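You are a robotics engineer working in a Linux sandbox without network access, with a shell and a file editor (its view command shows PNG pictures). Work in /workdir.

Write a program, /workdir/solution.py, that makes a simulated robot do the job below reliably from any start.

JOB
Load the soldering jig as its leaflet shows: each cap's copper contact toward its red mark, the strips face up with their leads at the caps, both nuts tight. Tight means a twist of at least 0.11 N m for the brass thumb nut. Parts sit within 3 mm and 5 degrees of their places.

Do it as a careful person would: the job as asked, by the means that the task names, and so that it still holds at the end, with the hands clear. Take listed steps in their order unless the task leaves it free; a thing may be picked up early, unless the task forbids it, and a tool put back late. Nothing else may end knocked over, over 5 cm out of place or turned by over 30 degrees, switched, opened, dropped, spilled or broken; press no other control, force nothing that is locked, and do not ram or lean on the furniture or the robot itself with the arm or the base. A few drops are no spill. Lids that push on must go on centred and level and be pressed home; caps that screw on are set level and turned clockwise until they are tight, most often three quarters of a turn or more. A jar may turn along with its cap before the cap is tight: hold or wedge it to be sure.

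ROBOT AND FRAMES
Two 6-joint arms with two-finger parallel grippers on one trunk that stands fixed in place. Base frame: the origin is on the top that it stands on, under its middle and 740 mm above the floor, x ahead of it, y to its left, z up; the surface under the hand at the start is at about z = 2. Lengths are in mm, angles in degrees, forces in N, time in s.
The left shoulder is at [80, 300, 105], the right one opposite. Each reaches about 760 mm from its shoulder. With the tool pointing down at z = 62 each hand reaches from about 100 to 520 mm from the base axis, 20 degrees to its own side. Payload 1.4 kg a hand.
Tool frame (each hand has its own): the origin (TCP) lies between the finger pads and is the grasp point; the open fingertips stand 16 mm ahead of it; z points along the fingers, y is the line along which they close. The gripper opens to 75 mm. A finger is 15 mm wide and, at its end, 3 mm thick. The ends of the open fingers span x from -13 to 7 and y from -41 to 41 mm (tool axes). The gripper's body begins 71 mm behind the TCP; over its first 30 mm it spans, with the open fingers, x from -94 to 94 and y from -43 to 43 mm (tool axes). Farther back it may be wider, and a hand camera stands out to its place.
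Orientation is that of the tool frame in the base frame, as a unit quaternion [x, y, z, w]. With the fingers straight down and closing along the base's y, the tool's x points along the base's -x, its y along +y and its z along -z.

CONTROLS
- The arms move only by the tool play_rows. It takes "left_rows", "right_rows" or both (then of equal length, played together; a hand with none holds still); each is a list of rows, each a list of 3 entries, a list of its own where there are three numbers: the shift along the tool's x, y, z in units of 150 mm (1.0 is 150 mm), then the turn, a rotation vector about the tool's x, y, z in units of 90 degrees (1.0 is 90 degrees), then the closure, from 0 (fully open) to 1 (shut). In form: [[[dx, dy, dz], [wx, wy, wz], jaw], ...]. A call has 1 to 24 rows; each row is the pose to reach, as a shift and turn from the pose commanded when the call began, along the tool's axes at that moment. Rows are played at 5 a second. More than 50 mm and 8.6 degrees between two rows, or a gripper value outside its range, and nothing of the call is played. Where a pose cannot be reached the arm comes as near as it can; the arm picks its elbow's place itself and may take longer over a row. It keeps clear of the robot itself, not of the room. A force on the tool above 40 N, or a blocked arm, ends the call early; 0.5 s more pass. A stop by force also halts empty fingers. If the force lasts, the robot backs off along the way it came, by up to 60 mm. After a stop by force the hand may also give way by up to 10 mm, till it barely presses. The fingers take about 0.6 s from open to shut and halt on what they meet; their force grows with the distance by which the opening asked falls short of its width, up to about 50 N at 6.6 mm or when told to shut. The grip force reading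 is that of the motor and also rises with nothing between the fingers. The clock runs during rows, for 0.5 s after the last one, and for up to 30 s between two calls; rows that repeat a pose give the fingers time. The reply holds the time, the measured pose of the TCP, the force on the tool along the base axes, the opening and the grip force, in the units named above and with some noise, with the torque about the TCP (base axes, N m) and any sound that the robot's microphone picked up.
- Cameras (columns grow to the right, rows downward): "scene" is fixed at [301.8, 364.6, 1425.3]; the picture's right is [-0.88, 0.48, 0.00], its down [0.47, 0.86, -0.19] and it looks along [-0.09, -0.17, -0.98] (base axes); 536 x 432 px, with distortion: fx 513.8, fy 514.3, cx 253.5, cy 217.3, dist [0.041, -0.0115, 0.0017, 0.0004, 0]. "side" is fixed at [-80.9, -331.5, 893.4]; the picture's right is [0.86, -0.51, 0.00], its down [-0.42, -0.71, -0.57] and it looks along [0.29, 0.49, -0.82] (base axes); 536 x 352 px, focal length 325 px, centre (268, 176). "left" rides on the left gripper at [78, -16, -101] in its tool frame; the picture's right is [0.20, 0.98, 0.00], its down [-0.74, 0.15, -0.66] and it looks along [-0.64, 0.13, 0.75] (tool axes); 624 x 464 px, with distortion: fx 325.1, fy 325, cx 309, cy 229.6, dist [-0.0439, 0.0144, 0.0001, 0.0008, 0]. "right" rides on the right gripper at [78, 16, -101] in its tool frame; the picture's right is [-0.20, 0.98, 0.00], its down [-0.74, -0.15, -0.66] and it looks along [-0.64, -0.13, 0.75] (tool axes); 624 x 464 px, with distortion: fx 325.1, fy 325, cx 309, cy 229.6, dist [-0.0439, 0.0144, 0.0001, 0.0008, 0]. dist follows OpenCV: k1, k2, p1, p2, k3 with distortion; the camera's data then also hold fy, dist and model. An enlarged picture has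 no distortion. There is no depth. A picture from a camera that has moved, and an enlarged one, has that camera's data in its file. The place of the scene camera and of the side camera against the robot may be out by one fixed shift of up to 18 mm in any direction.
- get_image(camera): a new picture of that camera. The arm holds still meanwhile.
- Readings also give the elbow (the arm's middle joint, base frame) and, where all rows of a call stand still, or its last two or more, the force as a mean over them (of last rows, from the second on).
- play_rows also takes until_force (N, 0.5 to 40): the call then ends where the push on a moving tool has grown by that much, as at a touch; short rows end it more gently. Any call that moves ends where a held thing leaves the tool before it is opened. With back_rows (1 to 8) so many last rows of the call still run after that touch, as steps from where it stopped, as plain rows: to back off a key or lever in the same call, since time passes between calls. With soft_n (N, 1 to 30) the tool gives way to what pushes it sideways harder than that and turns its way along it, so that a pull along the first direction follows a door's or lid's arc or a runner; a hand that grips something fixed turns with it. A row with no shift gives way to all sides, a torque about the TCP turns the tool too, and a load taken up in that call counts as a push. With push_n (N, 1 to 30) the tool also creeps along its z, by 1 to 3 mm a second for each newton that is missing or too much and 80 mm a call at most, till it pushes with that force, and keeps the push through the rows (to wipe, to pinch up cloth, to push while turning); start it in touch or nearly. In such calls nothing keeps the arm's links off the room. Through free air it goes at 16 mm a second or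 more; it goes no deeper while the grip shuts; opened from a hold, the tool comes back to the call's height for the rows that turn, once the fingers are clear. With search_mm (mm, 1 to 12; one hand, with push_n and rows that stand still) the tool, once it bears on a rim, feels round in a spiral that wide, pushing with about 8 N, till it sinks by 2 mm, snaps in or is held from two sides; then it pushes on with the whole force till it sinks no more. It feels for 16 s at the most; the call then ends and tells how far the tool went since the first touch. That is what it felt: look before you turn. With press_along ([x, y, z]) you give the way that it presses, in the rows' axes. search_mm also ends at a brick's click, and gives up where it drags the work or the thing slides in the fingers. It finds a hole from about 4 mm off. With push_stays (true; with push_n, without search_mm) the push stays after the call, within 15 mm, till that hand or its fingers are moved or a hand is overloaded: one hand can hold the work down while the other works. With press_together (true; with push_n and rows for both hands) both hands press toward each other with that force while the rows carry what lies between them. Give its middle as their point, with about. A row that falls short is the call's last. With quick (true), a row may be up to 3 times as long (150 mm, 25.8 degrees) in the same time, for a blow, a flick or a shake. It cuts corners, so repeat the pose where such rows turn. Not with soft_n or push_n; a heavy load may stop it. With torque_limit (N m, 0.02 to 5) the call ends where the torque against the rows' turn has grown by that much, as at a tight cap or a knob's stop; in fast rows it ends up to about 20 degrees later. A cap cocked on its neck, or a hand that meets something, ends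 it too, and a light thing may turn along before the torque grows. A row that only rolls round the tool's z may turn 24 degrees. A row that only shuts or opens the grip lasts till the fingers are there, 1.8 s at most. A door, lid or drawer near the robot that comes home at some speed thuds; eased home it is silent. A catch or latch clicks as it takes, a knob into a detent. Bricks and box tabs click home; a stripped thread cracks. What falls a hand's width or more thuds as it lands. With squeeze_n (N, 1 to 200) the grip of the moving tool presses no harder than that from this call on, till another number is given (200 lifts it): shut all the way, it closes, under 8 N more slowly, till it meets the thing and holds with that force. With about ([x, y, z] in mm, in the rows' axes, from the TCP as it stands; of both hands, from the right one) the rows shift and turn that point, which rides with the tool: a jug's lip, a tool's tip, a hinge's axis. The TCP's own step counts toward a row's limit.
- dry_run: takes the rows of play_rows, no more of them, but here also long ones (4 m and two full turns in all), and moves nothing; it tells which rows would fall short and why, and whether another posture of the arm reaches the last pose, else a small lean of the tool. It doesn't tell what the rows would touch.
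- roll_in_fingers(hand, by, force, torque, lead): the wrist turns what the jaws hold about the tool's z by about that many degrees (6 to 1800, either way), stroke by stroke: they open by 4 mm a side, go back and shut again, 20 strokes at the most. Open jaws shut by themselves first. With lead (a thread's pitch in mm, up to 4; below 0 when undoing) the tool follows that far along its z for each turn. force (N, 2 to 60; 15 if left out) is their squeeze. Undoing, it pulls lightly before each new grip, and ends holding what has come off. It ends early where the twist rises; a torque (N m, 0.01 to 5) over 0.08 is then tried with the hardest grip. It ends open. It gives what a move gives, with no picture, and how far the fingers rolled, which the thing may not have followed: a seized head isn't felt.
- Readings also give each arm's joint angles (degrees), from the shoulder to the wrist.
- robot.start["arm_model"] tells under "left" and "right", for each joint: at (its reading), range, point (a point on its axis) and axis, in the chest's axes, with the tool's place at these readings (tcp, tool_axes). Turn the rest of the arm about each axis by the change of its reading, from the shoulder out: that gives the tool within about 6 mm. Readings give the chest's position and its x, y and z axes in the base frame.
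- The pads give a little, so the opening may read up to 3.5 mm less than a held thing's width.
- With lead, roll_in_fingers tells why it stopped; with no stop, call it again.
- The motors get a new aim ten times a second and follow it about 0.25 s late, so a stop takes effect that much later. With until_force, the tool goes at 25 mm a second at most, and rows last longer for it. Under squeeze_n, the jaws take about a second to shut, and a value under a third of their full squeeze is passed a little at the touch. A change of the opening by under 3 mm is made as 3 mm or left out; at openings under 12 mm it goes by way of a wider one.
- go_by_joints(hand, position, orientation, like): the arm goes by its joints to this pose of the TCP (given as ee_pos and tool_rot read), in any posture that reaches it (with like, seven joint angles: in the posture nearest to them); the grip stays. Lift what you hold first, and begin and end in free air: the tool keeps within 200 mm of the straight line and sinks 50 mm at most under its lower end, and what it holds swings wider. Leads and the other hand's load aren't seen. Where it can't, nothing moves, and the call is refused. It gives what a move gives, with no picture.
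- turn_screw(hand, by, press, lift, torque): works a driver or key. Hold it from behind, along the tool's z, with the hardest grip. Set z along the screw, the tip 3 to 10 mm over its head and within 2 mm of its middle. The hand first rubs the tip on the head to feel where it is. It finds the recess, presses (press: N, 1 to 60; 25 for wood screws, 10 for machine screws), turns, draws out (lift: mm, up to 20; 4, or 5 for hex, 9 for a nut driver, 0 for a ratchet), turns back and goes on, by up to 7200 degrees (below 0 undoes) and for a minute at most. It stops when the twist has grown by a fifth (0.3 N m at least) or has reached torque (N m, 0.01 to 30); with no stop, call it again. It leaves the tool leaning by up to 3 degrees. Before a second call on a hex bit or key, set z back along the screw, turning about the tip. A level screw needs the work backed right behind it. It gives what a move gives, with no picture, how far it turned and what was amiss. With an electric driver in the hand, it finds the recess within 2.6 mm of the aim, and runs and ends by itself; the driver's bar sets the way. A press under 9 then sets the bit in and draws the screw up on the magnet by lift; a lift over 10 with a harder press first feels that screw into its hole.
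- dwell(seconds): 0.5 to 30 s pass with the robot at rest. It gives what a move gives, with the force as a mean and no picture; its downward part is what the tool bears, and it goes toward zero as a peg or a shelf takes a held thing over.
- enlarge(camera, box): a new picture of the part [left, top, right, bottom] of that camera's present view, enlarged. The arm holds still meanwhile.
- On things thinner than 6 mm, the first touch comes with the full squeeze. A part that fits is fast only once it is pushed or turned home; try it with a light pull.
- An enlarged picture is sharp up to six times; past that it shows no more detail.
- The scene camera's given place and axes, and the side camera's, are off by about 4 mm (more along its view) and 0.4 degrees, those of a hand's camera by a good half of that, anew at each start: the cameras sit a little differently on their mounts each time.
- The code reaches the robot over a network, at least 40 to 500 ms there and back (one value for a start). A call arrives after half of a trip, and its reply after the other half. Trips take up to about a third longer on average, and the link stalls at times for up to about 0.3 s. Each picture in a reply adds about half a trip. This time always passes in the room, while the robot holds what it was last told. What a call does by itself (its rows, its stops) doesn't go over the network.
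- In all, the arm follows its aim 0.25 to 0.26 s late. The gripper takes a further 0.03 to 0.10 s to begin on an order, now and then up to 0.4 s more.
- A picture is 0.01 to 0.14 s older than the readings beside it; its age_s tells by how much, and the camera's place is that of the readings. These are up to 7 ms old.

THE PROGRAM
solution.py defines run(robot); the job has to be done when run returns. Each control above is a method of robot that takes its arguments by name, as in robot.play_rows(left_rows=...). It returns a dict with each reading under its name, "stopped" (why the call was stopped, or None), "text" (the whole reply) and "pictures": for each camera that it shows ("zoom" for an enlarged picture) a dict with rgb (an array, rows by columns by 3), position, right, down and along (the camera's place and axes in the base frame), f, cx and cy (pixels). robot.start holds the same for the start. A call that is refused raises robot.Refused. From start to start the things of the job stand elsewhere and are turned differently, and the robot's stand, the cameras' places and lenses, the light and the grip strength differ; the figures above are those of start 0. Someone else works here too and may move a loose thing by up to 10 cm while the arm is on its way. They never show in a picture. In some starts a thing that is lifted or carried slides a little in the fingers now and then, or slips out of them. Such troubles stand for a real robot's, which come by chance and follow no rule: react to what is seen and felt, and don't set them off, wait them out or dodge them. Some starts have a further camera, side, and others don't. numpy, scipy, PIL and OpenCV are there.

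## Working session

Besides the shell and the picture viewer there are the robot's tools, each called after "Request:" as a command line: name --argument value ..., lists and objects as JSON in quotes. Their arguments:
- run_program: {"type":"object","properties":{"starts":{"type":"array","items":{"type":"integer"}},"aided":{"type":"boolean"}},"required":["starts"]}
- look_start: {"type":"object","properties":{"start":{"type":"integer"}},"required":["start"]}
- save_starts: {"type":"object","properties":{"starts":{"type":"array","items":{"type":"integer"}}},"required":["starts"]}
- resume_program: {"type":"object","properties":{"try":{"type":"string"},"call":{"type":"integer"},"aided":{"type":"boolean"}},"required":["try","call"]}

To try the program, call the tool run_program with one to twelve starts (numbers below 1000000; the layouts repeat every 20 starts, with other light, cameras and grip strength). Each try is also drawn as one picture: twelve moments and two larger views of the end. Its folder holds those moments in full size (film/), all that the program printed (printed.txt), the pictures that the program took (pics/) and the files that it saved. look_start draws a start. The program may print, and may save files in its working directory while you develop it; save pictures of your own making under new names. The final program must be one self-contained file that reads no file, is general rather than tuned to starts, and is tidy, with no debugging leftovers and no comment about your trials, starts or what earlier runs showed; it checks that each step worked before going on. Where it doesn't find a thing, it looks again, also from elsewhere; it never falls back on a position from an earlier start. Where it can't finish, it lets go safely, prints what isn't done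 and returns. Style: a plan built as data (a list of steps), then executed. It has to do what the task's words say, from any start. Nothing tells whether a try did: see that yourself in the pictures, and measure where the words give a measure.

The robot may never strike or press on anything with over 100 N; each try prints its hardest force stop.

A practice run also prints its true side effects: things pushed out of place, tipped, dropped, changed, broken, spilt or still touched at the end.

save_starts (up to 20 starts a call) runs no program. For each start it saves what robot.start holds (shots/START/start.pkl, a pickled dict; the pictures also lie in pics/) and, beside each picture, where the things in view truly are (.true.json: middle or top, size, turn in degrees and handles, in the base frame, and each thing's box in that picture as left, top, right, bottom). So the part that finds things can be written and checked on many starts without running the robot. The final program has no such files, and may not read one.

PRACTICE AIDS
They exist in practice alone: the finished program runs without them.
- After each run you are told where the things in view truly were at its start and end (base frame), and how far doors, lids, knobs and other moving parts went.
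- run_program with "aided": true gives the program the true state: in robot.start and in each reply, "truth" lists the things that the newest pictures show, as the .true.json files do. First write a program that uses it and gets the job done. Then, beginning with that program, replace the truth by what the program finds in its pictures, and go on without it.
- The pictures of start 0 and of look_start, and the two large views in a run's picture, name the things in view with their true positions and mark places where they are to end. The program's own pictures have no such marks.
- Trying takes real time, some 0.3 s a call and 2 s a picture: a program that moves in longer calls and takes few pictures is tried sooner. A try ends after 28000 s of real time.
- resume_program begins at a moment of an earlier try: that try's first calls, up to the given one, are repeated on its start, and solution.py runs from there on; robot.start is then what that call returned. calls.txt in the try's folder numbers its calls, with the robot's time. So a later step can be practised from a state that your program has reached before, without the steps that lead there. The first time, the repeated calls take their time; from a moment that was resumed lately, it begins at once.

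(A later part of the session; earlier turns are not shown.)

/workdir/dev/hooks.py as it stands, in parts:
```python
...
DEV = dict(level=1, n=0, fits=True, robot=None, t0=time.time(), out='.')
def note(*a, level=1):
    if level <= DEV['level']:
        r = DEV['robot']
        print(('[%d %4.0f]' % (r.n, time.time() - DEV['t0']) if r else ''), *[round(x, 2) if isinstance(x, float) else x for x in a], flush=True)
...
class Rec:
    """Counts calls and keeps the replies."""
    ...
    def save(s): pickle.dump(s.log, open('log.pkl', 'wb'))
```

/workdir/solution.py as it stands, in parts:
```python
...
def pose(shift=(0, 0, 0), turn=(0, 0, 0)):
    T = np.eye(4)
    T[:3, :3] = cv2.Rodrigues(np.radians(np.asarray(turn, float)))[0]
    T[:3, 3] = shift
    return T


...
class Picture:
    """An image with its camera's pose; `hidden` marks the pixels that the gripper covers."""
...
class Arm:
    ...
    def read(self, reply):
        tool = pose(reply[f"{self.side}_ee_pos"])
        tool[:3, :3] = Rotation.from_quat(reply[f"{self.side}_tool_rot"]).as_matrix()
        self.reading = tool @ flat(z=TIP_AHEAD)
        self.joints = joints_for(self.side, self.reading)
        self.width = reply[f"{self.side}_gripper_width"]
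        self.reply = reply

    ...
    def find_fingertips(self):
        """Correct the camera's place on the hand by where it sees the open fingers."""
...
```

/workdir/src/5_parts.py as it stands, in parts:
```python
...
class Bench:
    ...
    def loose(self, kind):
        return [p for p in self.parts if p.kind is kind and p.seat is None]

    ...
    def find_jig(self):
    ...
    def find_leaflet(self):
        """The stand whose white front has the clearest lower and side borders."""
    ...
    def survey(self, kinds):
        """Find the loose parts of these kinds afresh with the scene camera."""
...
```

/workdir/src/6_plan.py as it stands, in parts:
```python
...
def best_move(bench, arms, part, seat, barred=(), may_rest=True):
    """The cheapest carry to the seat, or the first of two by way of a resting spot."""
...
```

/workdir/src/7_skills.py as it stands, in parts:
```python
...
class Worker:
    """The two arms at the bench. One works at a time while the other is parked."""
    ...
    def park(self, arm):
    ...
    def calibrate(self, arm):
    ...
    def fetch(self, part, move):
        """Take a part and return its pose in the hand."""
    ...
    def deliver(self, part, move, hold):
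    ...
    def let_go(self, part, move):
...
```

```bash
cd /workdir && cat src/5_parts.py
```

```text
# ------------------------------------------------------------------------------- parts

@dataclass(eq=False)
class Grip:
    hand: np.ndarray        # in the part's frame
    width: float
    opening: float
    cost: float
    seats: bool = True      # whether the part can be seated when held like this


def grips(tip, yaws, width, opening, pitches=(0, -15, 15, 30, -30), cost=0, upright=False):
    return [Grip(hand_pose(np.add(tip, (0, 0, 4 * abs(math.sin(math.radians(pitch))))), yaw, pitch),
                 width, opening, cost + abs(pitch) / 10 + max(pitch - 10, 0) / 8, not (upright and pitch))
            for yaw in yaws for pitch in pitches]


@dataclass(eq=False)
class Kind:
    name: str
    solids: list
    colour: str             # what it mostly shows from above, and how clearly at the least
    clear: float
    turns: range            # the yaws that differ in outline
    alike: tuple            # the yaws that make no difference at all
    seats: list             # in the jig's frame, in the order of loading
    entry: float            # how far above its seat it begins to engage
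    grips: list
    squeeze: float
    spots: list             # where it may be put down for a new grip

    @property
    def height(self):
        return max(s.z[1] for s in self.solids if s.sharp)

    @property
    def reach(self):
        return footprint(self.solids).max() / 2

    def corners(self, margin=0):
        x, y = footprint(self.solids) / 2 + margin
        return np.array(list(itertools.product(span(x), span(y), (0, self.height))))


BOARD_SPOTS = [(112, y, BOARD_TOP) for y in (-130, -78, -26, 26, 78, 130)]
MAT_SPOTS = [(x, y, MAT_TOP) for x in (20, 100, 180) for y in (-195, 195)]

CAPS = Kind(
    "cap", CAP, "blue", .15, range(0, 360, 10), (0,), [flat(0, y, BOARD_TOP) for y in LANES[::-1]], 2.4,
    grips((0, 0, 6.2), (90, -90), 12.6, 24) + grips((0, 0, 6.2), (0, 180), 26, 37, cost=.5), 20,
    [flat(*spot, yaw) for spot in BOARD_SPOTS[2:] for yaw in range(0, 360, 45)])
PLATES = Kind(
    "keeper plate", PLATE, "steel", .38, range(0, 360, 4), (0,), [flat(z=17.5)], PIN_TOP - 17.5,
    grips((-29.2, 0, 6), (0, 180), 59.2, 73, (0, -15, 15)), 45,
    [flat(105, 215, MAT_TOP, yaw) for yaw in (90, -90)])
STRIPS = Kind(
    "strip", STRIP, "white", .55, range(0, 180, 3), (0,), [flat(105, y, RAIL_TOP) for y in LANES], 2.7,
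    [grip for x, cost in ((-18, 0), (8, 1), (-32, 1))
     for grip in grips((x, 0, -3.5), (0, 180), 10.4, 21, (0, -15, 15, 30), cost)], 15,
    [flat(105, y, 27.7) for y in (-78, -26)])
BARS = Kind(
    "pressure bar", BAR, "yellow", .15, range(0, 180, 2), (0, 180), [flat(STUD_X, 0, 26.6)], STUD_TOP - 26.6,
    [grip for z, opening, cost in ((4, 24, 0), (6, 19, 1.5), (8, 17.5, 3))
     for grip in grips((0, 0, z), (90,), 14, opening, (0, -15, 15, 30), cost)], 45,
    [flat(105, -195, MAT_TOP, 90), flat(-70, -60, MAT_TOP), flat(112, 0, 27.3)])
NUTS = Kind(
    "nut", NUT, "brass", .4, range(1), tuple(range(0, 360, 20)),
    [flat(STUD_X, y, STUD_TOP) for y in (STUD_Y, -STUD_Y)], 0,
    grips((0, 0, 3), (0,), 25.4, 38, upright=True), 25,
    [flat(*spot) for spot in BOARD_SPOTS + MAT_SPOTS])
KINDS = (CAPS, PLATES, STRIPS, BARS, NUTS)


@dataclass(eq=False)
class Part:
    kind: Kind
    pose: np.ndarray
    seat: int = None        # which seat it is in, if any


def marked_side(pictures, kind, T):
    """Positive if the copper contact or the leads are on the side that T says, else negative."""
    if kind is CAPS:
        points = np.array([(x, y, 4.25) for x in (-13.5, -10.5) for y in (-4.5, -1.5, 1.5, 4.5)])
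    else:
        points = np.array([(x, y, 2) for x in np.arange(-73, -62, .7) for y in np.arange(-3.5, 3.6, .7)])
    vote = 0
    for picture in pictures:
        for sign in (1, -1):
            world = apply(T, points * (sign, sign, 1))
            seen = picture.shows(world)
            if kind is CAPS:
                seen &= first_hits([(CAP[2:3], T)], picture.eye, world - picture.eye)[1] > 1
            if seen.mean() > .45:
                log = picture.sample(picture.log, picture.project(world[seen])[None])[0] - picture.cast
                if kind is CAPS:
                    vote += sign * (np.mean(log[:, 0] > log[:, 2] - .1) - .4)
                else:
                    vote += sign * (min(np.ptp(np.percentile(log[:, 1], (5, 80))), .4) - .2)
    return vote


def measure(pictures, part, spread, others, search=0, turns=(0,), pivot=None):
    """Fit a part, turning it end for end where its marks say so."""
    kind = part.kind
    fit = locate(pictures, kind.solids, part.pose, spread, others, search, turns, pivot)
    if kind in (CAPS, STRIPS) and pivot is None and marked_side(pictures, kind, fit.pose) < -.1:
        fit = locate(pictures, kind.solids, fit.pose @ flat(yaw=180), spread, others)
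    return fit


class Bench:
    """What is known of the work place. The jig, as first seen, fixes the world frame."""
    AREA = ((-130, 480), (-520, 520))       # where parts may lie, in the jig's frame

    def __init__(self, robot):
        self.robot, self.parts = robot, []
        self.jig = self.rack = self.leaflet = self.overview = None
        self.camera_error = np.eye(4)

    def bodies(self, without=None):
        rack = [] if self.rack is None else [(RACK, self.rack)]
        return [(JIG, self.jig), *rack, *((p.kind.solids, p.pose) for p in self.parts if p is not without)]

    def room(self, without=None):
        return Room([*self.bodies(without), (LEAFLET, self.leaflet), (NEIGHBOURS, self.jig), (ROBOT, np.eye(4))])

    def loose(self, kind):
        return [p for p in self.parts if p.kind is kind and p.seat is None]

    def support(self, kind, T, without=None, margin=-2):
        """Height of the highest thing under a part's outline."""
        x, y = footprint(kind.solids) / 2 + margin
        grid = np.array([(a, b, 0) for a in np.linspace(-x, x, int(x / 2) + 2)
                         for b in np.linspace(-y, y, int(y / 2) + 2)])
        if kind.solids[0].radius:
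            grid = grid[norm(grid, axis=1) <= x]
        eye = np.array([*T[:2, 3], 1e5])
        reach = first_hits(self.bodies(without), eye, apply(flat(*T[:2, 3], 0, yaw_of(T)), grid) - eye)[1]
        return max(MAT_TOP, (1 - reach.min()) * 1e5)

    def scene(self, points=None):
        """A picture from the scene camera, enlarged around the points if there are any."""
        if points is None:
            picture = self.overview = Picture(self.robot.get_image(camera="scene")["pictures"]["scene"])
        else:
            box = self.overview.box_around(points)
            picture = Picture(self.robot.enlarge(camera="scene", box=box)["pictures"]["zoom"])
        picture.pose = self.camera_error @ picture.pose
        return picture

    def find_jig(self):
        spread = (20, 20, 20, .4, .4, 4)
        view = TopView([self.scene()], np.eye(4), ((50, 750), (-500, 700)), BOARD_TOP, 4)
        for _, guess in view.find(JIG, ("wood", "rail"), range(-45, 46, 3), 2):
            fit = locate([self.overview], JIG, guess, spread, search=10)
            close = self.scene(apply(fit.pose, [(x, y, 0) for x in (-50, 210) for y in span(170)]))
            fit = locate([close], JIG, fit.pose, spread)
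            if fit.good():
                self.jig = flat(*fit.pose[:2, 3], 0, yaw_of(fit.pose))
                self.camera_error = self.jig @ inv(fit.pose)
                self.overview.pose = self.camera_error @ self.overview.pose
                note("jig", fit.pose[:3, 3], turn_of(fit.pose), fit.share)  #DBG
                return
        raise Trouble("the jig was not found")

    def find_leaflet(self):
        """The stand whose white front has the clearest lower and side borders."""
        def face(up, y):
            return up * LEAFLET_RIDGE / LEAFLET_HEIGHT, y, MAT_TOP + up

        half, picture = LEAFLET_WIDTH / 2, self.overview
        borders = [(face(up, s * (half - 5)), face(up, s * (half + 6))) for up in range(20, 220, 14) for s in (1, -1)]
        borders += [(face(6, y), (-6, y, MAT_TOP)) for y in range(-195, 200, 26)]
        places = np.array(list(itertools.product(range(200, 400, 3), range(-200, 200, 4), [0])))
        paper, best = colour_evidence(picture.log - picture.cast, "paper"), -np.inf
        for yaw in range(-10, 11, 2):
            points = apply(self.jig, places[:, None] + apply(flat(yaw=yaw), np.reshape(borders, (-1, 3))))
            seen = picture.sample(paper, picture.project(points))
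            score = (seen[:, ::2] - seen[:, 1::2]).mean(1)
            if score.max() > best:
                best, self.leaflet = score.max(), self.jig @ flat(*places[score.argmax()], yaw)
        note("leaflet", (inv(self.jig) @ self.leaflet)[:2, 3], yaw_of(self.leaflet), float(best))  #DBG

    def survey(self, kinds):
        """Find the loose parts of these kinds afresh with the scene camera."""
        (x0, x1), (y0, y1) = self.AREA
        xs, ys = np.linspace(x0, x1, 3), np.linspace(y0, y1, 5)
        tiles = [self.scene(apply(self.jig, [(x, y, 10) for x in xs[i:i + 2] for y in ys[j:j + 2]]))
                 for i in range(2) for j in range(4)]
        self.parts = [p for p in self.parts if p.seat is not None or p.kind not in kinds]
        for kind in kinds:
            self.spot(kind, tiles, lambda points: [self.scene(points)])
        if self.rack is None and self.loose(STRIPS):
            middle = np.median([p.pose[:2, 3] for p in self.loose(STRIPS)], 0)
            self.rack = flat(*middle, 0, np.median([yaw_of(p.pose) for p in self.loose(STRIPS)]))

    def missing(self, kind):
        return len(kind.seats) - sum(p.kind is kind for p in self.parts)

    def spot(self, kind, pictures, closer):
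        """Add the parts of a kind that show in the pictures and are not yet known."""
        level = RACK_TOP if kind is STRIPS else MAT_TOP
        top = next(s.z[1] for s in kind.solids if s.colour == kind.colour)
        view = TopView(pictures, self.jig, self.AREA, level + top, 3 if kind.reach > 100 else 2)
        turns = (0,) if kind is CAPS else kind.turns
        for score, T in view.find(kind.solids, (kind.colour,), turns, len(kind.seats) + 3):
            known = any(p.kind is kind and norm((p.pose - T)[:2, 3]) < 9 for p in self.parts)
            if known or score < kind.clear or not self.missing(kind):
                continue
            on_rack = kind is STRIPS and self.rack is None
            part = Part(kind, raised(T, RACK_TOP if on_rack else self.support(kind, T)))
            fit = measure(closer(apply(part.pose, kind.corners(15))), part, (8, 8, 1.5, .3, .3, 10),
                          self.bodies(), 9, kind.turns if kind is CAPS else (0,))
            note("  spotted", kind.name, float(score), fit.share, (inv(self.jig) @ fit.pose)[:3, 3], yaw_of(fit.pose))  #DBG
            if fit.good(.55):
                part.pose = levelled(fit.pose)
                self.parts.append(part)
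```

```bash
cd /workdir && cat src/6_plan.py src/7_skills.py
```

```text
# ---------------------------------------------------------------------------- planning

class Room:
    """Solids to keep clear of."""

    def __init__(self, bodies):
        self.table = np.array([(*apply(T, (*s.centre, 0))[:2], math.radians(yaw_of(T)), *s.half, s.radius,
                                *np.add(s.z, T[2, 3])) for solids, T in bodies for s in solids])

    def gap(self, cloud):
        """The least distance from balls (x, y, z, radius) to any solid or to the table."""
        x, y, yaw, half_x, half_y, radius, low, high = self.table[self.table[:, 7] > cloud[:, 2].min() - 30].T
        dx, dy, z = cloud[:, :1] - x, cloud[:, 1:2] - y, cloud[:, 2:3]
        along = abs(dx * np.cos(yaw) + dy * np.sin(yaw)) - half_x
        across = abs(dy * np.cos(yaw) - dx * np.sin(yaw)) - half_y
        side = np.hypot(along.clip(0), across.clip(0)) + np.maximum(along, across).clip(max=0) - radius
        level = np.maximum(low - z, z - high)
        distance = np.hypot(side.clip(0), level.clip(0)) + np.maximum(side, level).clip(max=0)
        return (np.minimum(distance.min(1), cloud[:, 2] - MAT_TOP) - cloud[:, 3]).min()


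def skin(sections, spacing, radius):
    """Balls over the sides of a body that is given by the corners of its cross-sections."""
    balls = []
    for near, far in zip(sections, sections[1:]):
        step = spacing(near[0, 2])
        for corners in np.linspace(near, far, int(abs(far[0, 2] - near[0, 2]) / step) + 2):
            for i, j in ((0, 1), (1, 3), (3, 2), (2, 0)):
                count = int(norm(corners[i] - corners[j]) / step) + 1
                balls += [(*p, radius(p[2])) for p in np.linspace(corners[i], corners[j], count, False)]
    return balls


@functools.cache
def hand_cloud(opening):
    """The hand as balls; the farther from the fingertips, the more room they ask for."""
    camera = [(78, y, -117, 32) for y in (-16, 16)] + [(40, 0, -140, 25)]
    return np.array(camera + [
        ball for sections in (*gripper_corners(opening), section_corners(WRIST))
        for ball in skin(sections, lambda z: 6 + min(-z, 80) / 4, lambda z: np.interp(-z, (15, 85), (0, 7)))])


@functools.cache
def part_cloud(kind):
    corners = kind.corners(10 if kind is STRIPS else 0).reshape(4, 2, 3).transpose(1, 0, 2)
    return np.array(skin(corners, lambda z: 14, lambda z: 0))


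def arm_cloud(arm, joints, opening, load=None):
    """The hand, the forearm and a load (kind, pose in the hand) as balls in the world."""
    def placed(T, cloud):
        return np.c_[apply(T, cloud[:, :3]), cloud[:, 3]]

    hand, frames = arm.calibration.hand(joints), link_frames(arm.side, joints)
    elbow, wrist, roll = (frames[i][:3, 3] for i in (2, 3, 4))
    links = np.vstack([np.linspace(elbow, wrist, 6)[2:], [roll]])
    clouds = [placed(hand, hand_cloud(opening)), np.c_[links, np.full(len(links), 55)]]
    if load:
        clouds.append(placed(hand @ load[1], part_cloud(load[0])))
    return np.vstack(clouds)


def strain(arm, hand, opening, room):
    """A cost that grows as the hand nears the arm's limits or other things, there and above."""
    joints = [arm.calibration.joints(raised(hand, height)) for height in (0, 28)]
    margin = min(map(joint_margin, joints))
    if margin < 2:
        return np.inf
    gap = min(room.gap(arm_cloud(arm, q, opening)) for q in joints)
    return np.inf if gap < .2 else max(0, 12 - margin) / 4 + max(0, 3 - gap)


@dataclass
class Move:
    """One carry of a part: by which arm and grip, from which of its alike poses, to where."""
    cost: float
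    arm: Arm
    grip: Grip
    turn: float
    goal: np.ndarray
    final: bool


def best_move(bench, arms, part, seat, barred=(), may_rest=True):
    """The cheapest carry to the seat, or the first of two by way of a resting spot."""
    kind, room = part.kind, bench.room(without=part)
    ways = [(arm, grip) for arm in arms for grip in kind.grips if (arm, grip) not in barred]

    def costs(T):
        return np.array([[strain(arm, T @ flat(yaw=turn) @ grip.hand, grip.opening, room)
                          for turn in kind.alike] for arm, grip in ways])

    def carry(start, end, goal, final):
        total = start.min(1) + end.min(1) + [
            grip.cost if grip.seats or not final else np.inf for _, grip in ways]
        i = total.argmin()
        return Move(total[i], *ways[i], kind.alike[start[i].argmin()],
                    goal @ flat(yaw=kind.alike[end[i].argmin()]), final)

    goal = bench.jig @ kind.seats[seat]
    here, there = costs(part.pose), costs(goal)
    best = carry(here, there, goal, True)
    if best.cost > DETOUR_COST and may_rest:
        for spot in (bench.jig @ T for T in kind.spots):
            if bench.support(kind, spot, part, 4) < spot[2, 3] + .5 and norm((spot - part.pose)[:2, 3]) > 10:
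                between = costs(spot)
                move = carry(here, between, spot, False)
                move.cost += carry(between, there, goal, True).cost + DETOUR_COST
                best = min(best, move, key=lambda m: m.cost)
    return best


DETOUR_COST = 6


def route_to(arm, goal, room, opening, load=None, heights=(45, 65, 85, 110, 140)):
    """Joint readings that lead up, across and down to a pose, as low as is clear."""
    def lifted(T, height):
        return raised(T, max(0, height - T[2, 3]))

    def drawn_in(T, radius):
        outward = T[:2, 3] - shoulder(arm.side)[:2]
        return flat(*unit(outward) * min(0, radius - norm(outward))) @ T

    def within_limits(T):
        return np.clip(arm.calibration.joints(T), JOINT_LOW + 2, JOINT_HIGH - 2)

    best, start = (-np.inf, None), arm.hand
    for radius, height in itertools.product((None, 330, 240), heights):
        over = [lifted(start, height), lifted(goal, height)]
        if radius:
            over[1:1] = [drawn_in(T, radius) for T in over]
        route, gap = [within_limits(T) for T in over], np.inf
        for q in (q for a, b in zip(route, route[1:]) for q in np.linspace(a, b, int(abs(b - a).max() / 4) + 2)):
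            gap = min(gap, room.gap(arm_cloud(arm, q, opening, load)))
            if gap <= best[0]:
                break
        if gap > best[0]:
            best = gap, route
        if gap > 14:
            break
    note("    route", float(best[0]), radius, height, level=2)  #DBG
    if best[0] < 2:
        raise Trouble(f"the {arm.side} arm has no clear way")
    return [*best[1], within_limits(goal)]


# ------------------------------------------------------------------------------ skills

HAND_SPREAD = (3, 3, 3, .6, .6, .6)         # of a calibrated hand about its expected pose
LYING_SPREAD = (10, 10, 1.5, .5, .5, 10)    # of a part that lies on something
HELD_SPREAD = (4, .4, 2, 1, 4, 1)           # of a part in the fingers, in the hand's axes


class Worker:
    """The two arms at the bench. One works at a time while the other is parked."""

    def __init__(self, robot):
        self.robot, self.bench = robot, Bench(robot)
        self.arms = [Arm(robot, side) for side in SIDES]
        self.parked = set()

    # ---- getting about

    def park_pose(self, arm, azimuth):
        return hand_pose(apply(flat(*shoulder(arm.side)[:2], 0, azimuth), (200, 0, 130)), azimuth)

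    def park(self, arm):
        if arm in self.parked:
            return
        arm.calibration.local = np.eye(4)
        arm.restore_aim()
        azimuth = float(np.clip(arm.joints[0], -45, 45))
        drawn_in, home = (self.park_pose(arm, a) for a in (azimuth, 105 * SIDES[arm.side]))
        route = [arm.calibration.joints(drawn_in)]
        if self.bench.leaflet is not None:
            route = route_to(arm, drawn_in, self.bench.room(), round(arm.width))
        if not arm.follow(route + [arm.calibration.joints(home)], rest=0):
            raise Trouble(f"the {arm.side} arm was stopped on its way back")
        self.parked.add(arm)

    def travel(self, arm, hand, part=None, hold=None, **options):
        for other in self.arms:
            if other is not arm:
                self.park(other)
        self.parked.discard(arm)
        arm.calibration.local = np.eye(4)
        arm.restore_aim()
        load = None if part is None else (part.kind, hold)
        if not arm.follow(route_to(arm, hand, self.bench.room(part), round(arm.width), load, **options)):
            raise Trouble(f"the {arm.side} arm was stopped on its way")

    # ---- calibrating

    def sight_jig(self, arm, picture, held=None, doubt=1):
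        """Correct the hand's pose, and with it the picture's, by where the jig shows."""
        hand, jig = arm.hand, self.bench.jig
        fit = locate([picture], JIG, jig, np.multiply(HAND_SPREAD, doubt), self.bench.bodies()[1:],
                     search=5 * doubt, turns=range(-doubt + 1, doubt, 2), pivot=hand,
                     reaches=(10, 6, 4, 2) if doubt > 1 else (4, 2, 2))
        if not fit.good(.55, 150):
            note("    jig not seen", fit.share, fit.matched)  #DBG
            return False
        arm.calibration.learn(arm.joints, jig @ inv(fit.pose) @ hand)
        note("    jig seen", arm.hand[:3, 3] - hand[:3, 3], turn_of(arm.hand @ inv(hand)), fit.share, fit.matched, level=1 + (doubt == 1))  #DBG
        picture.pose = arm.hand @ arm.mount
        return True

    def jig_views(self, arm):
        """Safe hand poses from which the camera sees much of the jig."""
        jig, room, views = self.bench.jig, self.bench.room(), []
        marks = apply(jig, [(x, y, 20) for x in (-20, 45, 175) for y in range(-130, 131, 26)])
        picture = arm.adopt(self.robot.start["pictures"][arm.side])
        for x, y, yaw, pitch in itertools.product((-60, 20, 100), range(-260, 261, 65), range(-150, 181, 30), (-15, 15)):
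            hand = jig @ hand_pose((x, y, 115), yaw, pitch)
            joints, picture.pose = arm.calibration.joints(hand), hand @ arm.mount
            if (joint_margin(joints) > 5 and picture.shows(marks).mean() > .45
                    and room.gap(arm_cloud(arm, joints, FULL_OPENING)) > 30):
                views.append((joints, hand))
        return views

    def calibrate(self, arm):
        views, used = self.jig_views(arm), []
        weights = np.array([2, 1, 1, 1, 1, .6])
        while views and len(used) < 9 and len(arm.calibration.sightings) < 5:
            middle = np.mean([q for q, _ in views], 0)
            joints, hand = views.pop(int(np.argmax([
                min((norm((q - u) * weights) for u in used), default=-norm((q - middle) * weights))
                for q, _ in views])))
            used.append(joints)
            self.travel(arm, hand, heights=(115, 140))
            self.sight_jig(arm, arm.look(), doubt=(9, 5, 3, 3, 3)[len(arm.calibration.sightings)])
        if len(arm.calibration.sightings) < 3:
            raise Trouble(f"the {arm.side} camera could not make out the jig")

    # ---- taking

    def look_at(self, arm, part, search):
        """Measure a lying part with the hand's camera."""
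        picture = arm.look()
        fit = measure([picture], part, LYING_SPREAD, self.bench.bodies(part), search, (-6, 0, 6) if search > 8 else (0,))
        note("    looked", part.kind.name, fit.pose[:3, 3] - part.pose[:3, 3], turn_of(inv(part.pose) @ fit.pose), fit.share, fit.matched)  #DBG
        if not fit.good():
            raise Trouble(f"the {part.kind.name} is not where it was")
        return fit.pose

    def fetch(self, part, move):
        """Take a part and return its pose in the hand."""
        arm, grip, kind = move.arm, move.grip, part.kind
        clear = kind.height - grip.hand[2, 3]
        part.pose = part.pose @ flat(yaw=move.turn)
        arm.set_opening(FULL_OPENING)
        self.travel(arm, raised(part.pose @ grip.hand, clear + 25))
        for search, height in ((20, clear + 5), (4, 0)):
            seen = self.look_at(arm, part, search)
            part.pose = flat(*seen[:3, 3], yaw_of(part.pose if kind is NUTS else seen))
            if height:
                arm.settle(raised(part.pose @ grip.hand, height), 1.5)
        grasp = part.pose @ grip.hand
        arm.set_opening(grip.opening)
        arm.settle(raised(grasp, clear + 2.5))
        arm.line(grasp, step=4, free=False)
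        note("    at grasp", (inv(grasp) @ arm.hand)[:3, 3], turn_of(inv(grasp) @ arm.hand), arm.reply[f"{arm.side}_contact_force"])  #DBG
        if arm.hand[2, 3] > grasp[2, 3] + 3:
            raise Trouble(f"the fingers met something beside the {kind.name}")
        arm.settle(grasp, .8, tries=2)
        arm.set_opening(0, kind.squeeze)
        hold = inv(arm.hand) @ part.pose
        note("    gripped", arm.width, arm.reply[f"{arm.side}_finger_force"], (inv(grasp) @ arm.hand)[:3, 3], turn_of(inv(grasp) @ arm.hand))  #DBG
        hold[1, 3] = inv(grip.hand)[1, 3]
        if abs(arm.width - grip.width + 1) > 3:
            raise Trouble(f"the fingers missed the {kind.name}")
        arm.line(raised(arm.hand, 15), step=5)
        return hold

    # ---- placing

    def look_held(self, arm, part, hold):
        """Measure the hand against the jig, and the part in the hand."""
        picture = arm.look()
        part.pose = arm.hand @ hold
        self.sight_jig(arm, picture)
        hand = arm.hand
        part.pose = hand @ hold
        pictures = [picture]
        if part.kind.reach > 50:
            pictures.append(self.bench.scene(apply(part.pose, part.kind.corners(10))))
        fit = measure(pictures, part, HELD_SPREAD, self.bench.bodies(part), 4, pivot=hand)
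        note("    held", (inv(hand) @ fit.pose @ inv(hold))[:3, 3], turn_of(inv(hand) @ fit.pose @ inv(hold)), fit.share, fit.matched)  #DBG
        if not fit.good(.35):
            raise Trouble(f"the {part.kind.name} is not in the fingers as it was taken")
        part.pose = fit.pose
        return inv(hand) @ fit.pose

    def deliver(self, part, move, hold):
        arm, kind, goal = move.arm, part.kind, move.goal
        entry = kind.entry if move.final else 0

        def miss(tag):  #DBG
            T = inv(goal) @ arm.hand @ hold  #DBG
            note("    " + tag, T[:3, 3], turn_of(T), arm.reply[f"{arm.side}_contact_force"])  #DBG

        self.travel(arm, raised(goal, entry + 16) @ inv(hold), part, hold)
        hold = self.look_held(arm, part, hold)
        arm.settle(raised(goal, entry + 3) @ inv(hold), 1, kind.reach)
        hold = self.look_held(arm, part, hold)
        arm.settle(raised(goal, entry + 1.5) @ inv(hold), .5, kind.reach)
        miss("above")  #DBG
        arm.line(raised(goal, -1.5) @ inv(hold), step=2, free=False)
        miss("pressed")  #DBG
        hold = self.look_held(arm, part, hold)
        miss("seen")  #DBG
        return hold

    def let_go(self, part, move):
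        arm = move.arm
        arm.set_opening(move.grip.opening)
        arm.line(raised(arm.hand, part.kind.height - move.grip.hand[2, 3] + 12), step=6)
        arm.set_opening(FULL_OPENING)
        picture = arm.look()
        self.sight_jig(arm, picture)
        fit = measure([picture], part, (3, 3, 2, 2, 2, 4), self.bench.bodies(part), 5)
        note("    left", (inv(move.goal) @ fit.pose)[:3, 3], turn_of(inv(move.goal) @ fit.pose), fit.share)  #DBG
        part.pose = fit.pose
```

```bash
cd /workdir && cat dev/hooks.py dev/load.py dev/sub.py dev/x1.py dev/fake.py dev/plantest.py dev/mont.py; ls shots/0 shots/0/pics; cat shots/0/pics/*scene*.true.json | head -c 3500
```

```text
np.set_printoptions(precision=2, suppress=True, linewidth=170)
import pickle, time, os
DEV = dict(level=1, n=0, fits=True, robot=None, t0=time.time(), out='.')
def note(*a, level=1):
    if level <= DEV['level']:
        r = DEV['robot']
        print(('[%d %4.0f]' % (r.n, time.time() - DEV['t0']) if r else ''), *[round(x, 2) if isinstance(x, float) else x for x in a], flush=True)
def overlay(picture, edges_of, fit, s=1.5):
    gain = min(2., 110 / picture.rgb.mean())
    im = cv2.resize(np.clip(picture.rgb * gain, 0, 255).astype(np.uint8), None, fx=s, fy=s, interpolation=cv2.INTER_CUBIC)
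    e = edges_of(picture, fit.pose)
    if len(e.uv):
        o, f = match_edges(picture, e, 2)
        for uv, ok in zip(e.uv, f & (abs(o) < 1.2)):
            cv2.circle(im, tuple(((uv + .5) * s - .5).round().astype(int)), 1, (0, 255, 0) if ok else (255, 0, 255), -1)
    return im
def dev_fit(pictures, edges_of, fit, solids):
    DEV['last'] = (pictures, edges_of, fit)
    if DEV['fits']:
        name = next((k for k, v in globals().items() if v is solids and k.isupper()), 'X')
        DEV['n'] += 1
        ims = [overlay(p, edges_of, fit) for p in pictures]
        h = max(i.shape[0] for i in ims)
        im = np.hstack([np.pad(i, ((0, h - i.shape[0]), (0, 0), (0, 0))) for i in ims])
        cv2.putText(im, '%s %d %.2f' % (name, fit.matched, fit.share), (5, 40), 0, .7, (255, 255, 0), 2)
        cv2.imwrite('%s/fit_%03d_%03d_%s.jpg' % (DEV['out'], DEV['robot'].n if DEV['robot'] else 0, DEV['n'], name), im[:, :, ::-1])
class Rec:
    """Counts calls and keeps the replies."""
    def __init__(s, robot, keep=True):
        s.r, s.start, s.Refused, s.n, s.keep = robot, robot.start, robot.Refused, 0, keep
        s.log = [('start', {}, robot.start)]; DEV['robot'] = s
    def __getattr__(s, name):
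        def f(**k):
            r = getattr(s.r, name)(**k); s.n += 1
            s.log.append((name, k, r if s.keep else {a: b for a, b in r.items() if a != 'pictures'}))
            return r
        return f
    def save(s): pickle.dump(s.log, open('log.pkl', 'wb'))
import glob,pickle,json,time,sys
for f in sorted(glob.glob('/workdir/src/[0-9]_*.py')): exec(compile(open(f).read(),f,'exec'))
exec(open("/workdir/dev/hooks.py").read()); DEV["fits"]=False; DEV["out"]="/tmp"
exec(open('/workdir/dev/mont.py').read())
np.set_printoptions(precision=2,suppress=True,linewidth=170)
br=lambda im,g=1.6:np.clip(im*float(g),0,255).astype(np.uint8)
def read(r,h):
    T=pose(r[h+'_ee_pos']); T[:3,:3]=Rotation.from_quat(r[h+'_tool_rot']).as_matrix(); return T
def sub(f,*pairs):
    s=open('/workdir/src/'+f).read()
    for a,b in zip(pairs[::2],pairs[1::2]):
        assert a in s,a
        s=s.replace(a,b)
    open('/workdir/src/'+f,'w').write(s)
def run(robot):
    R = Rec(robot)
    try:
        arms = {h: Arm(R, h) for h in SIDES}
        for h, a in arms.items():
            a.restore_aim()
            def at(az, r=200, z=130): return hand_pose(apply(flat(*shoulder(h)[:2], 0, az), (r, 0, z)), az)
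            route = [a.calibration.joints(T) for T in (at(a.joints[0]), at(105 * SIDES[h]))]
            a.follow(route); note(h, route, a.joints, a.bias)
            a.find_fingertips()
        p = Picture(R.get_image(camera='scene')['pictures']['scene'])
        for x in (230, 480):
            for y in (-330, -80, 170, 420, 600):
                R.enlarge(camera='scene', box=p.box_around([(x + i * 150, y + j * 150, 10) for i in (-1, 1) for j in (-1, 1)]))
    finally: R.save()
class Fake:
    """Serves scene pictures from a recorded run; zooms are resampled from the recorded tiles."""
    def __init__(s,log):
        s.start=log[0][2]; s.base=[l[2] for l in log if l[0]=='get_image' and l[1]['camera']=='scene'][0]
        s.tiles=[l[2]['pictures']['zoom'] for l in log if l[0]=='enlarge' and l[1]['camera']=='scene']
    def get_image(s,camera): return s.base
    def enlarge(s,camera,box):
        b=s.base['pictures']['scene']; H,W=b['rgb'].shape[:2]; k=W/(box[2]-box[0])
        z=dict(b,f=b['f']*k,cx=(b['cx']-box[0])*k,cy=(b['cy']-box[1])*k); z.pop('dist',0); z.pop('fy',0)
        u,v=np.meshgrid(np.arange(W),np.arange(H)); X=np.array(b['position'])+1000*(((u-z['cx'])/z['f'])[...,None]*b['right']+((v-z['cy'])/z['f'])[...,None]*b['down']+np.array(b['along']))
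        im=np.zeros((H,W,3),np.uint8)
        for t in [b]+s.tiles:
            p=Picture(t); m=p.shows(X)
            if m.any(): im[m]=p.sample(p.rgb,p.project(X))[m]
        z['rgb']=im; return dict(pictures=dict(zoom=z))
exec(open('dev/load.py').read())
class R: pass
def bench_of(s):
    r=R(); r.start=pickle.load(open(f'shots/{s}/start.pkl','rb')); w=Worker(r); b=w.bench
    th={}
    for f in glob.glob(f'shots/{s}/pics/*.true.json'):
        for t in json.load(open(f))['things']: th[(t['name'],tuple(t['centre']))]=t
    th=list(th.values()); st=[t['centre'] for t in th if 'strip' in t['name']]
    b.jig=flat(st[0][0]-53.5,max(c[1] for c in st)+254); b.rack=b.jig@flat(68,-316); b.leaflet=b.jig@flat(280,0)
    for t in th:
        n,c,y=t['name'],t['centre'],t['yaw']
        if 'switch cap' in n: b.parts.append(Part(CAPS,flat(*c[:2],2,y+180)))
        if 'strip' in n: b.parts.append(Part(STRIPS,flat(c[0]+14.5,c[1],24,0)))
        if 'plate' in n: b.parts.append(Part(PLATES,flat(*c[:2],2,y+90)@flat(7,0)))
        if 'bar' in n: b.parts.append(Part(BARS,flat(*c[:2],2,y+90)))
        if 'nut' in n: b.parts.append(Part(NUTS,flat(*c[:2],2,0)))
        if 'jig leaflet' in n: b.leaflet=flat(*c[:2],0,y+90)@flat(-96.5)
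    return w
if __name__=='__main__':
  for s in map(int,sys.argv[1:]):
    w=bench_of(s); b=w.bench; o=[]; t0=time.time()
    for k in KINDS:
        for i in range(len(k.seats)):
            for leg in range(3):
                L=b.loose(k)
                if not L: break
                ms=[(best_move(b,w.arms,p,i,may_rest=False),p) for p in L]; m,p=min(ms,key=lambda x:x[0].cost)
                if m.cost>DETOUR_COST: m,p=min(((best_move(b,w.arms,p,i),p) for p in L),key=lambda x:x[0].cost)
                pitch=90-np.degrees(np.arccos(m.grip.hand[2,0])); g=''
                if np.isfinite(m.cost):
                    a=m.arm; a.joints=a.calibration.joints(raised(p.pose@flat(yaw=m.turn)@m.grip.hand,15))
                    try: route_to(a,raised(m.goal@m.grip.hand,k.entry+16),b.room(p),round(m.grip.width),(k,inv(m.grip.hand)))
                    except Trouble: g='NOWAY'
                o.append('%s%s%.0f/p%d%s%s'%(k.name.split()[-1][0],m.arm.side[0].upper(),m.cost,round(-pitch),'' if m.final else '>',g)); p.pose=m.goal
                if m.final: p.seat=i; break
    print(s,b.jig[:2,3],[len(w.jig_views(a)) for a in w.arms],*o,'%.0fs'%(time.time()-t0),flush=True)
import cv2,numpy as np
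def mont(ims,cols,out='/tmp/a.png',w=None,labels=None,rgb=True):
    ims=[np.ascontiguousarray(i[:,:,::-1] if rgb else i) for i in ims]
    H,W=ims[0].shape[:2]
    if w: H,W=int(H*w/W),w
    o=[]
    for k,i in enumerate(ims):
        s=min(W/i.shape[1],H/i.shape[0]); i=cv2.resize(i,None,fx=s,fy=s,interpolation=cv2.INTER_AREA if s<1 else cv2.INTER_CUBIC)[:H,:W]
        c=np.zeros((H,W,3),np.uint8); c[:i.shape[0],:i.shape[1]]=i
        cv2.putText(c,str(labels[k] if labels else k),(4,16),0,.5,(0,255,255),1); o.append(c)
    while len(o)%cols: o.append(o[0]*0)
    cv2.imwrite(out,np.vstack([np.hstack(o[i:i+cols]) for i in range(0,len(o),cols)]))
def plot(series,w=330,h=260,title='',line=False,yr=None):
    im=np.full((h,w,3),255,np.uint8); X=np.concatenate([s[0] for s in series]);Y=np.concatenate([s[1] for s in series])
    x0,x1=X.min(),X.max()+1e-9; y0,y1=yr or (Y.min(),Y.max()+1e-9)
    f=lambda x,y:(int(35+(x-x0)/(x1-x0)*(w-45)),int(h-20-(y-y0)/(y1-y0)*(h-40)))
    cv2.line(im,f(x0,0),f(x1,0),(190,)*3); cv2.line(im,f(0,y0),f(0,y1),(190,)*3)
    for x,y,c in series:
        for a,b in zip(x,y): cv2.circle(im,f(a,b),2,c,-1)
        if line: cv2.polylines(im,[np.array([f(a,b) for a,b in zip(x,y)])],False,c)
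    for y in np.linspace(y0,y1,5): cv2.putText(im,'%.2f'%y,(0,f(0,y)[1]+3),0,.33,(0,0,0))
    for x in np.linspace(x0,x1,4): cv2.putText(im,'%.1f'%x,(f(x,0)[0]-15,h-4),0,.33,(0,0,0))
    cv2.putText(im,title,(60,12),0,.4,(0,0,0)); return im
shots/0:
pics
start.pkl

shots/0/pics:
000_left.json
000_left.png
000_left.true.json
000_right.json
000_right.png
000_right.true.json
000_scene.json
000_scene.png
000_scene.true.json
000_side.json
000_side.png
000_side.true.json
{"time_s": 0.0, "things": [{"name": "blue switch cap", "centre": [200.0, 445.0, 8.0], "size": [42.0, 42.0, 13.0], "yaw": -156.0, "tilt": 0, "foot_top_z": [2.0, 15.0], "box": [291, 324, 306, 340]}, {"name": "short led strip", "centre": [259.0, -114.0, 27.0], "size": [177.0, 22.0, 6.0], "yaw": 180.0, "tilt": 0, "foot_top_z": [24.0, 30.0], "box": [153, 144, 212, 179]}, {"name": "blue switch cap", "centre": [201.0, 519.0, 8.0], "size": [42.0, 42.0, 13.0], "yaw": 29.0, "tilt": 0, "foot_top_z": [2.0, 15.0], "box": [304, 349, 319, 365]}, {"name": "short led strip", "centre": [259.0, -145.0, 27.0], "size": [177.0, 22.0, 6.0], "yaw": 180.0, "tilt": 0, "foot_top_z": [24.0, 30.0], "box": [148, 136, 207, 169]}, {"name": "blue switch cap", "centre": [279.0, 451.0, 8.0], "size": [42.0, 42.0, 13.0], "yaw": 150.0, "tilt": 0, "foot_top_z": [2.0, 15.0], "box": [265, 340, 281, 357]}, {"name": "short led strip", "centre": [259.0, -176.0, 27.0], "size": [177.0, 22.0, 6.0], "yaw": 180.0, "tilt": 0, "foot_top_z": [24.0, 30.0], "box": [143, 126, 203, 160]}, {"name": "blue switch cap", "centre": [296.0, 547.0, 8.0], "size": [42.0, 42.0, 13.0], "yaw": 127.0, "tilt": 0, "foot_top_z": [2.0, 15.0], "box": [278, 376, 294, 393]}, {"name": "short led strip", "centre": [259.0, -207.0, 27.0], "size": [177.0, 22.0, 6.0], "yaw": 180.0, "tilt": 0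, "foot_top_z": [24.0, 30.0], "box": [138, 118, 198, 151]}, {"name": "blue switch cap", "centre": [503.0, 451.0, 8.0], "size": [42.0, 42.0, 13.0], "yaw": 47.0, "tilt": 0, "foot_top_z": [2.0, 15.0], "box": [190, 382, 207, 399]}, {"name": "short led strip", "centre": [259.0, -238.0, 27.0], "size": [177.0, 22.0, 6.0], "yaw": 180.0, "tilt": 0, "foot_top_z": [24.0, 30.0], "box": [134, 108, 191, 142]}, {"name": "keeper plate", "centre": [350.0, 346.0, 13.0], "size": [296.0, 58.0, 21.0], "yaw": -3.0, "tilt": 0, "foot_top_z": [2.0, 23.0], "box": [181, 297, 286, 361]}, {"name": "pressure bar", "centre": [158.0, -35.0, 9.0], "size": [294.0, 14.0, 14.0], "yaw": -88.0, "tilt": 0, "foot_top_z": [2.0, 16.0], "box": [201, 127, 256, 217]}, {"name": "brass thumb nut", "centre": [367.0, -42.0, 9.0], "size": [26.0, 26.0, 13.0], "yaw": -167.0, "tilt": 0, "foot_top_z": [2.0, 15.0], "box": [156, 199, 165, 209]}, {"name": "brass thumb nut", "centre": [430.0, -183.0, 9.0], "size": [26.0, 26.0, 13.0], "yaw": 161.0, "tilt": 0, "foot_top_z": [2.0, 15.0], "box": [113, 167, 123, 176]}, {"name": "scrap tray", "centre": [265.0, -420.0, 16.0], "size": [120.0, 100.0, 28.0], "yaw": -87.0, "tilt": 0, "foot_top_z": [2.0, 30.0], "box": [107, 50, 158, 101]}, {"name": "jig leaflet", "centre": [546.0, 74.0, 135.0], "size": [420.0, 193.0, 265.0], "yaw": -86.0, "tilt": 0, "foot_top_z": [2.0, 267.0], "box": [24, 190, 180, 359]}]}
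```

View /workdir/start0/pics/000_scene.png

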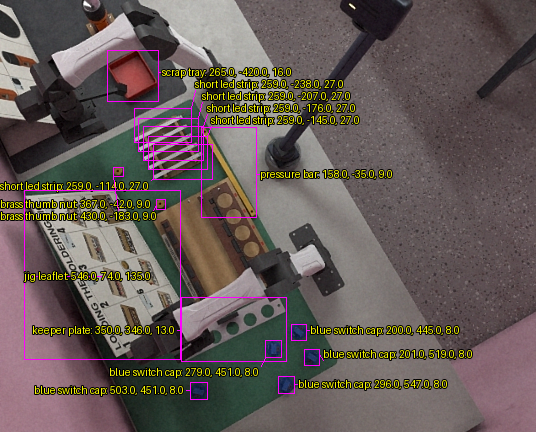

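```bash
cd /workdir && cat >> dev/hooks.py <<'EOF'
import io, base64, zlib, traceback
def _named():
    d = {}
    for i, k in enumerate(KINDS):
        d['kind', i] = k
        for j, g in enumerate(k.grips): d['grip', i, j] = g
    for c in (Worker, Bench, Arm, Calibration, Part, Picture, Move): d['class', c.__name__] = c
    return d
def dump_state(w):
    ids = {id(v): k for k, v in _named().items()}; ids[id(w.robot)] = ('robot',)
    class P(pickle.Pickler):
        def persistent_id(s, o): return ids.get(id(o))
    keep = [a.reply for a in w.arms]; ov = w.bench.overview
    for a in w.arms: a.reply = {k: v for k, v in a.reply.items() if k != 'pictures'}
    w.bench.overview = None
    small = None if ov is None else {k: v for k, v in ov.__dict__.items() if k not in ('rgb', 'log', 'hidden')}
    f = io.BytesIO(); P(f).dump((w, small)); w.bench.overview = ov
    for a, r in zip(w.arms, keep): a.reply = r
    return f.getvalue()
def load_state(data, robot):
    named = _named(); named['robot',] = robot
    class U(pickle.Unpickler):
        def persistent_load(s, k): return named[k]
    w, small = U(io.BytesIO(data)).load()
    if small: w.bench.overview = Picture.__new__(Picture); w.bench.overview.__dict__.update(small)
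    return w
def checkpoint(w, tag=''):
    n = w.robot.n
    open('state_%03d.pkl' % n, 'wb').write(dump_state(w)); note('== checkpoint', n, tag)
STATE = None
def resumed(R):
    if STATE is None: return None
    R.n = STATE[0]
    return load_state(zlib.decompress(base64.b64decode(STATE[1])), R)
EOF
python3 - <<'EOF'
s=open('/workdir/dev/hooks.py').read()
s=s.replace("""        print(('[%d %4.0f]' % (r.n, time.time() - DEV['t0']) if r else ''), *[round(x, 2) if isinstance(x, float) else x for x in a], flush=True)""",
"""        a = [('[%d %4.0f]' % (r.n, time.time() - DEV['t0']) if r else ''), *[round(float(x), 2) if isinstance(x, float) else x for x in a]]
        if r:
            with open('notes.txt', 'a') as f: print(*a, file=f)
        if not r or level == 0: print(*a, flush=True)""")
open('/workdir/dev/hooks.py','w').write(s)
EOF
cat > build.py <<'EOF'
"""build.py [experiment.py] [state_NNN.pkl] -> dev build;  build.py final -> tidy build"""
import glob,sys,re,base64,zlib
src=''.join(open(f).read() for f in sorted(glob.glob('/workdir/src/[0-9]_*.py')))
if sys.argv[1:]==['final']:
    src=''.join(l for l in src.splitlines(True) if not l.rstrip().endswith('#DBG')).rstrip()+'\n'
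else:
    src+='\n'+open('/workdir/dev/hooks.py').read()+'\n'+''.join(open(f).read() for f in sys.argv[1:] if f.endswith('.py'))
    for f in sys.argv[1:]:
        if f.endswith('.pkl'):
            src+='\nSTATE = (%d, %r)\n'%(int(re.findall(r'\d+',f)[-1]),base64.b64encode(zlib.compress(open(f,'rb').read())))
compile(src,'solution.py','exec'); open('/workdir/solution.py','w').write(src); print(len(src.splitlines()),'lines')
EOF
cat > dev/x2.py <<'EOF'
def run(robot):
    R = Rec(robot); DEV['level'] = 2
    try:
        w = resumed(R)
        if w is None:
            w = Worker(R); b = w.bench
            for a in w.arms:
                w.park(a); a.find_fingertips()
            b.find_jig(); b.find_leaflet(); b.survey(KINDS)
            checkpoint(w, 'surveyed')
            for a in w.arms[::-1]:
                w.calibrate(a); note('values', a.calibration.values)
            checkpoint(w, 'calibrated')
        b = w.bench
        for i in range(1):
            m, p = min(((best_move(b, w.arms, p, i, may_rest=False), p) for p in b.loose(CAPS)), key=lambda x: x[0].cost)
            note('move', m.arm.side, m.cost, p.pose[:3, 3], m.grip.width)
            hold = w.fetch(p, m); w.deliver(p, m, hold); w.let_go(p, m); p.seat = i
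            checkpoint(w, 'cap')
    except Exception: note(traceback.format_exc(), level=0)
    finally: R.save()
EOF
python3 build.py dev/x2.py
```

```text
1388 lines
```

Request:
run_program --starts '[0]'

```text
start 0: the program ran to its end; ended at 18 s after 32 calls; force stops 0; side effects: none; picture: runs/010_start0/film.png
truly, at the start (base frame, mm): blue switch cap middle [200.0, 445.0, 8.0], turned -156.0 degrees; short led strip middle [259.0, -114.0, 27.0], turned 180.0 degrees; blue switch cap middle [201.0, 519.0, 8.0], turned 29.0 degrees; short led strip middle [259.0, -145.0, 27.0], turned 180.0 degrees; blue switch cap middle [279.0, 451.0, 8.0], turned 150.0 degrees; short led strip middle [259.0, -176.0, 27.0], turned 180.0 degrees; blue switch cap middle [296.0, 547.0, 8.0], turned 127.0 degrees; short led strip middle [259.0, -207.0, 27.0], turned 180.0 degrees; blue switch cap middle [503.0, 451.0, 8.0], turned 47.0 degrees; short led strip middle [259.0, -238.0, 27.0], turned 180.0 degrees; keeper plate middle [350.0, 346.0, 13.0], turned -3.0 degrees; pressure bar middle [158.0, -35.0, 9.0], turned -88.0 degrees; brass thumb nut middle [367.0, -42.0, 9.0], turned -167.0 degrees; brass thumb nut middle [430.0, -183.0, 9.0], turned 161.0 degrees; scrap tray middle [265.0, -420.0, 16.0], turned -87.0 degrees; jig leaflet middle [546.0, 74.0, 135.0], turned -86.0 degrees
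truly, at the end (base frame, mm): blue switch cap middle [200.0, 445.0, 8.0], turned -156.0 degrees; short led strip middle [259.0, -114.0, 27.0], turned 180.0 degrees; blue switch cap middle [201.0, 519.0, 8.0], turned 29.0 degrees; short led strip middle [259.0, -145.0, 27.0], turned 180.0 degrees; blue switch cap middle [279.0, 451.0, 8.0], turned 150.0 degrees; short led strip middle [259.0, -176.0, 27.0], turned 180.0 degrees; blue switch cap middle [296.0, 547.0, 8.0], turned 127.0 degrees; short led strip middle [259.0, -207.0, 27.0], turned 180.0 degrees; blue switch cap middle [503.0, 451.0, 8.0], turned 47.0 degrees; short led strip middle [259.0, -238.0, 27.0], turned 180.0 degrees; keeper plate middle [350.0, 346.0, 13.0], turned -3.0 degrees; pressure bar middle [158.0, -35.0, 9.0], turned -88.0 degrees; brass thumb nut middle [367.0, -42.0, 9.0], turned -167.0 degrees; brass thumb nut middle [430.0, -183.0, 9.0], turned 161.0 degrees; reflector middle [275.0, -580.0, 144.0], turned -90.0 degrees; lens bezel middle [275.0, -580.0, 142.0], turned -90.0 degrees
[32   26] Traceback (most recent call last):
  File "solution.py", line 1379, in run
    w.calibrate(a); note('values', a.calibration.values)
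    ~~~~~~~~~~~^^^
  File "solution.py", line 1195, in calibrate
    self.travel(arm, hand, heights=(115, 140))
    ~~~~~~~~~~~^^^^^^^^^^^^^^^^^^^^^^^^^^^^^^^
  File "solution.py", line 1154, in travel
    if not arm.follow(route_to(arm, hand, self.bench.room(part), round(arm.width), load, **options)):
                      ~~~~~~~~^^^^^^^^^^^^^^^^^^^^^^^^^^^^^^^^^^^^^^^^^^^^^^^^^^^^^^^^^^^^^^^^^^^^^
  File "solution.py", line 1108, in route_to
    raise Trouble(f"the {arm.side} arm has no clear way")
<run_path>.Trouble: the right arm has no clear way
```

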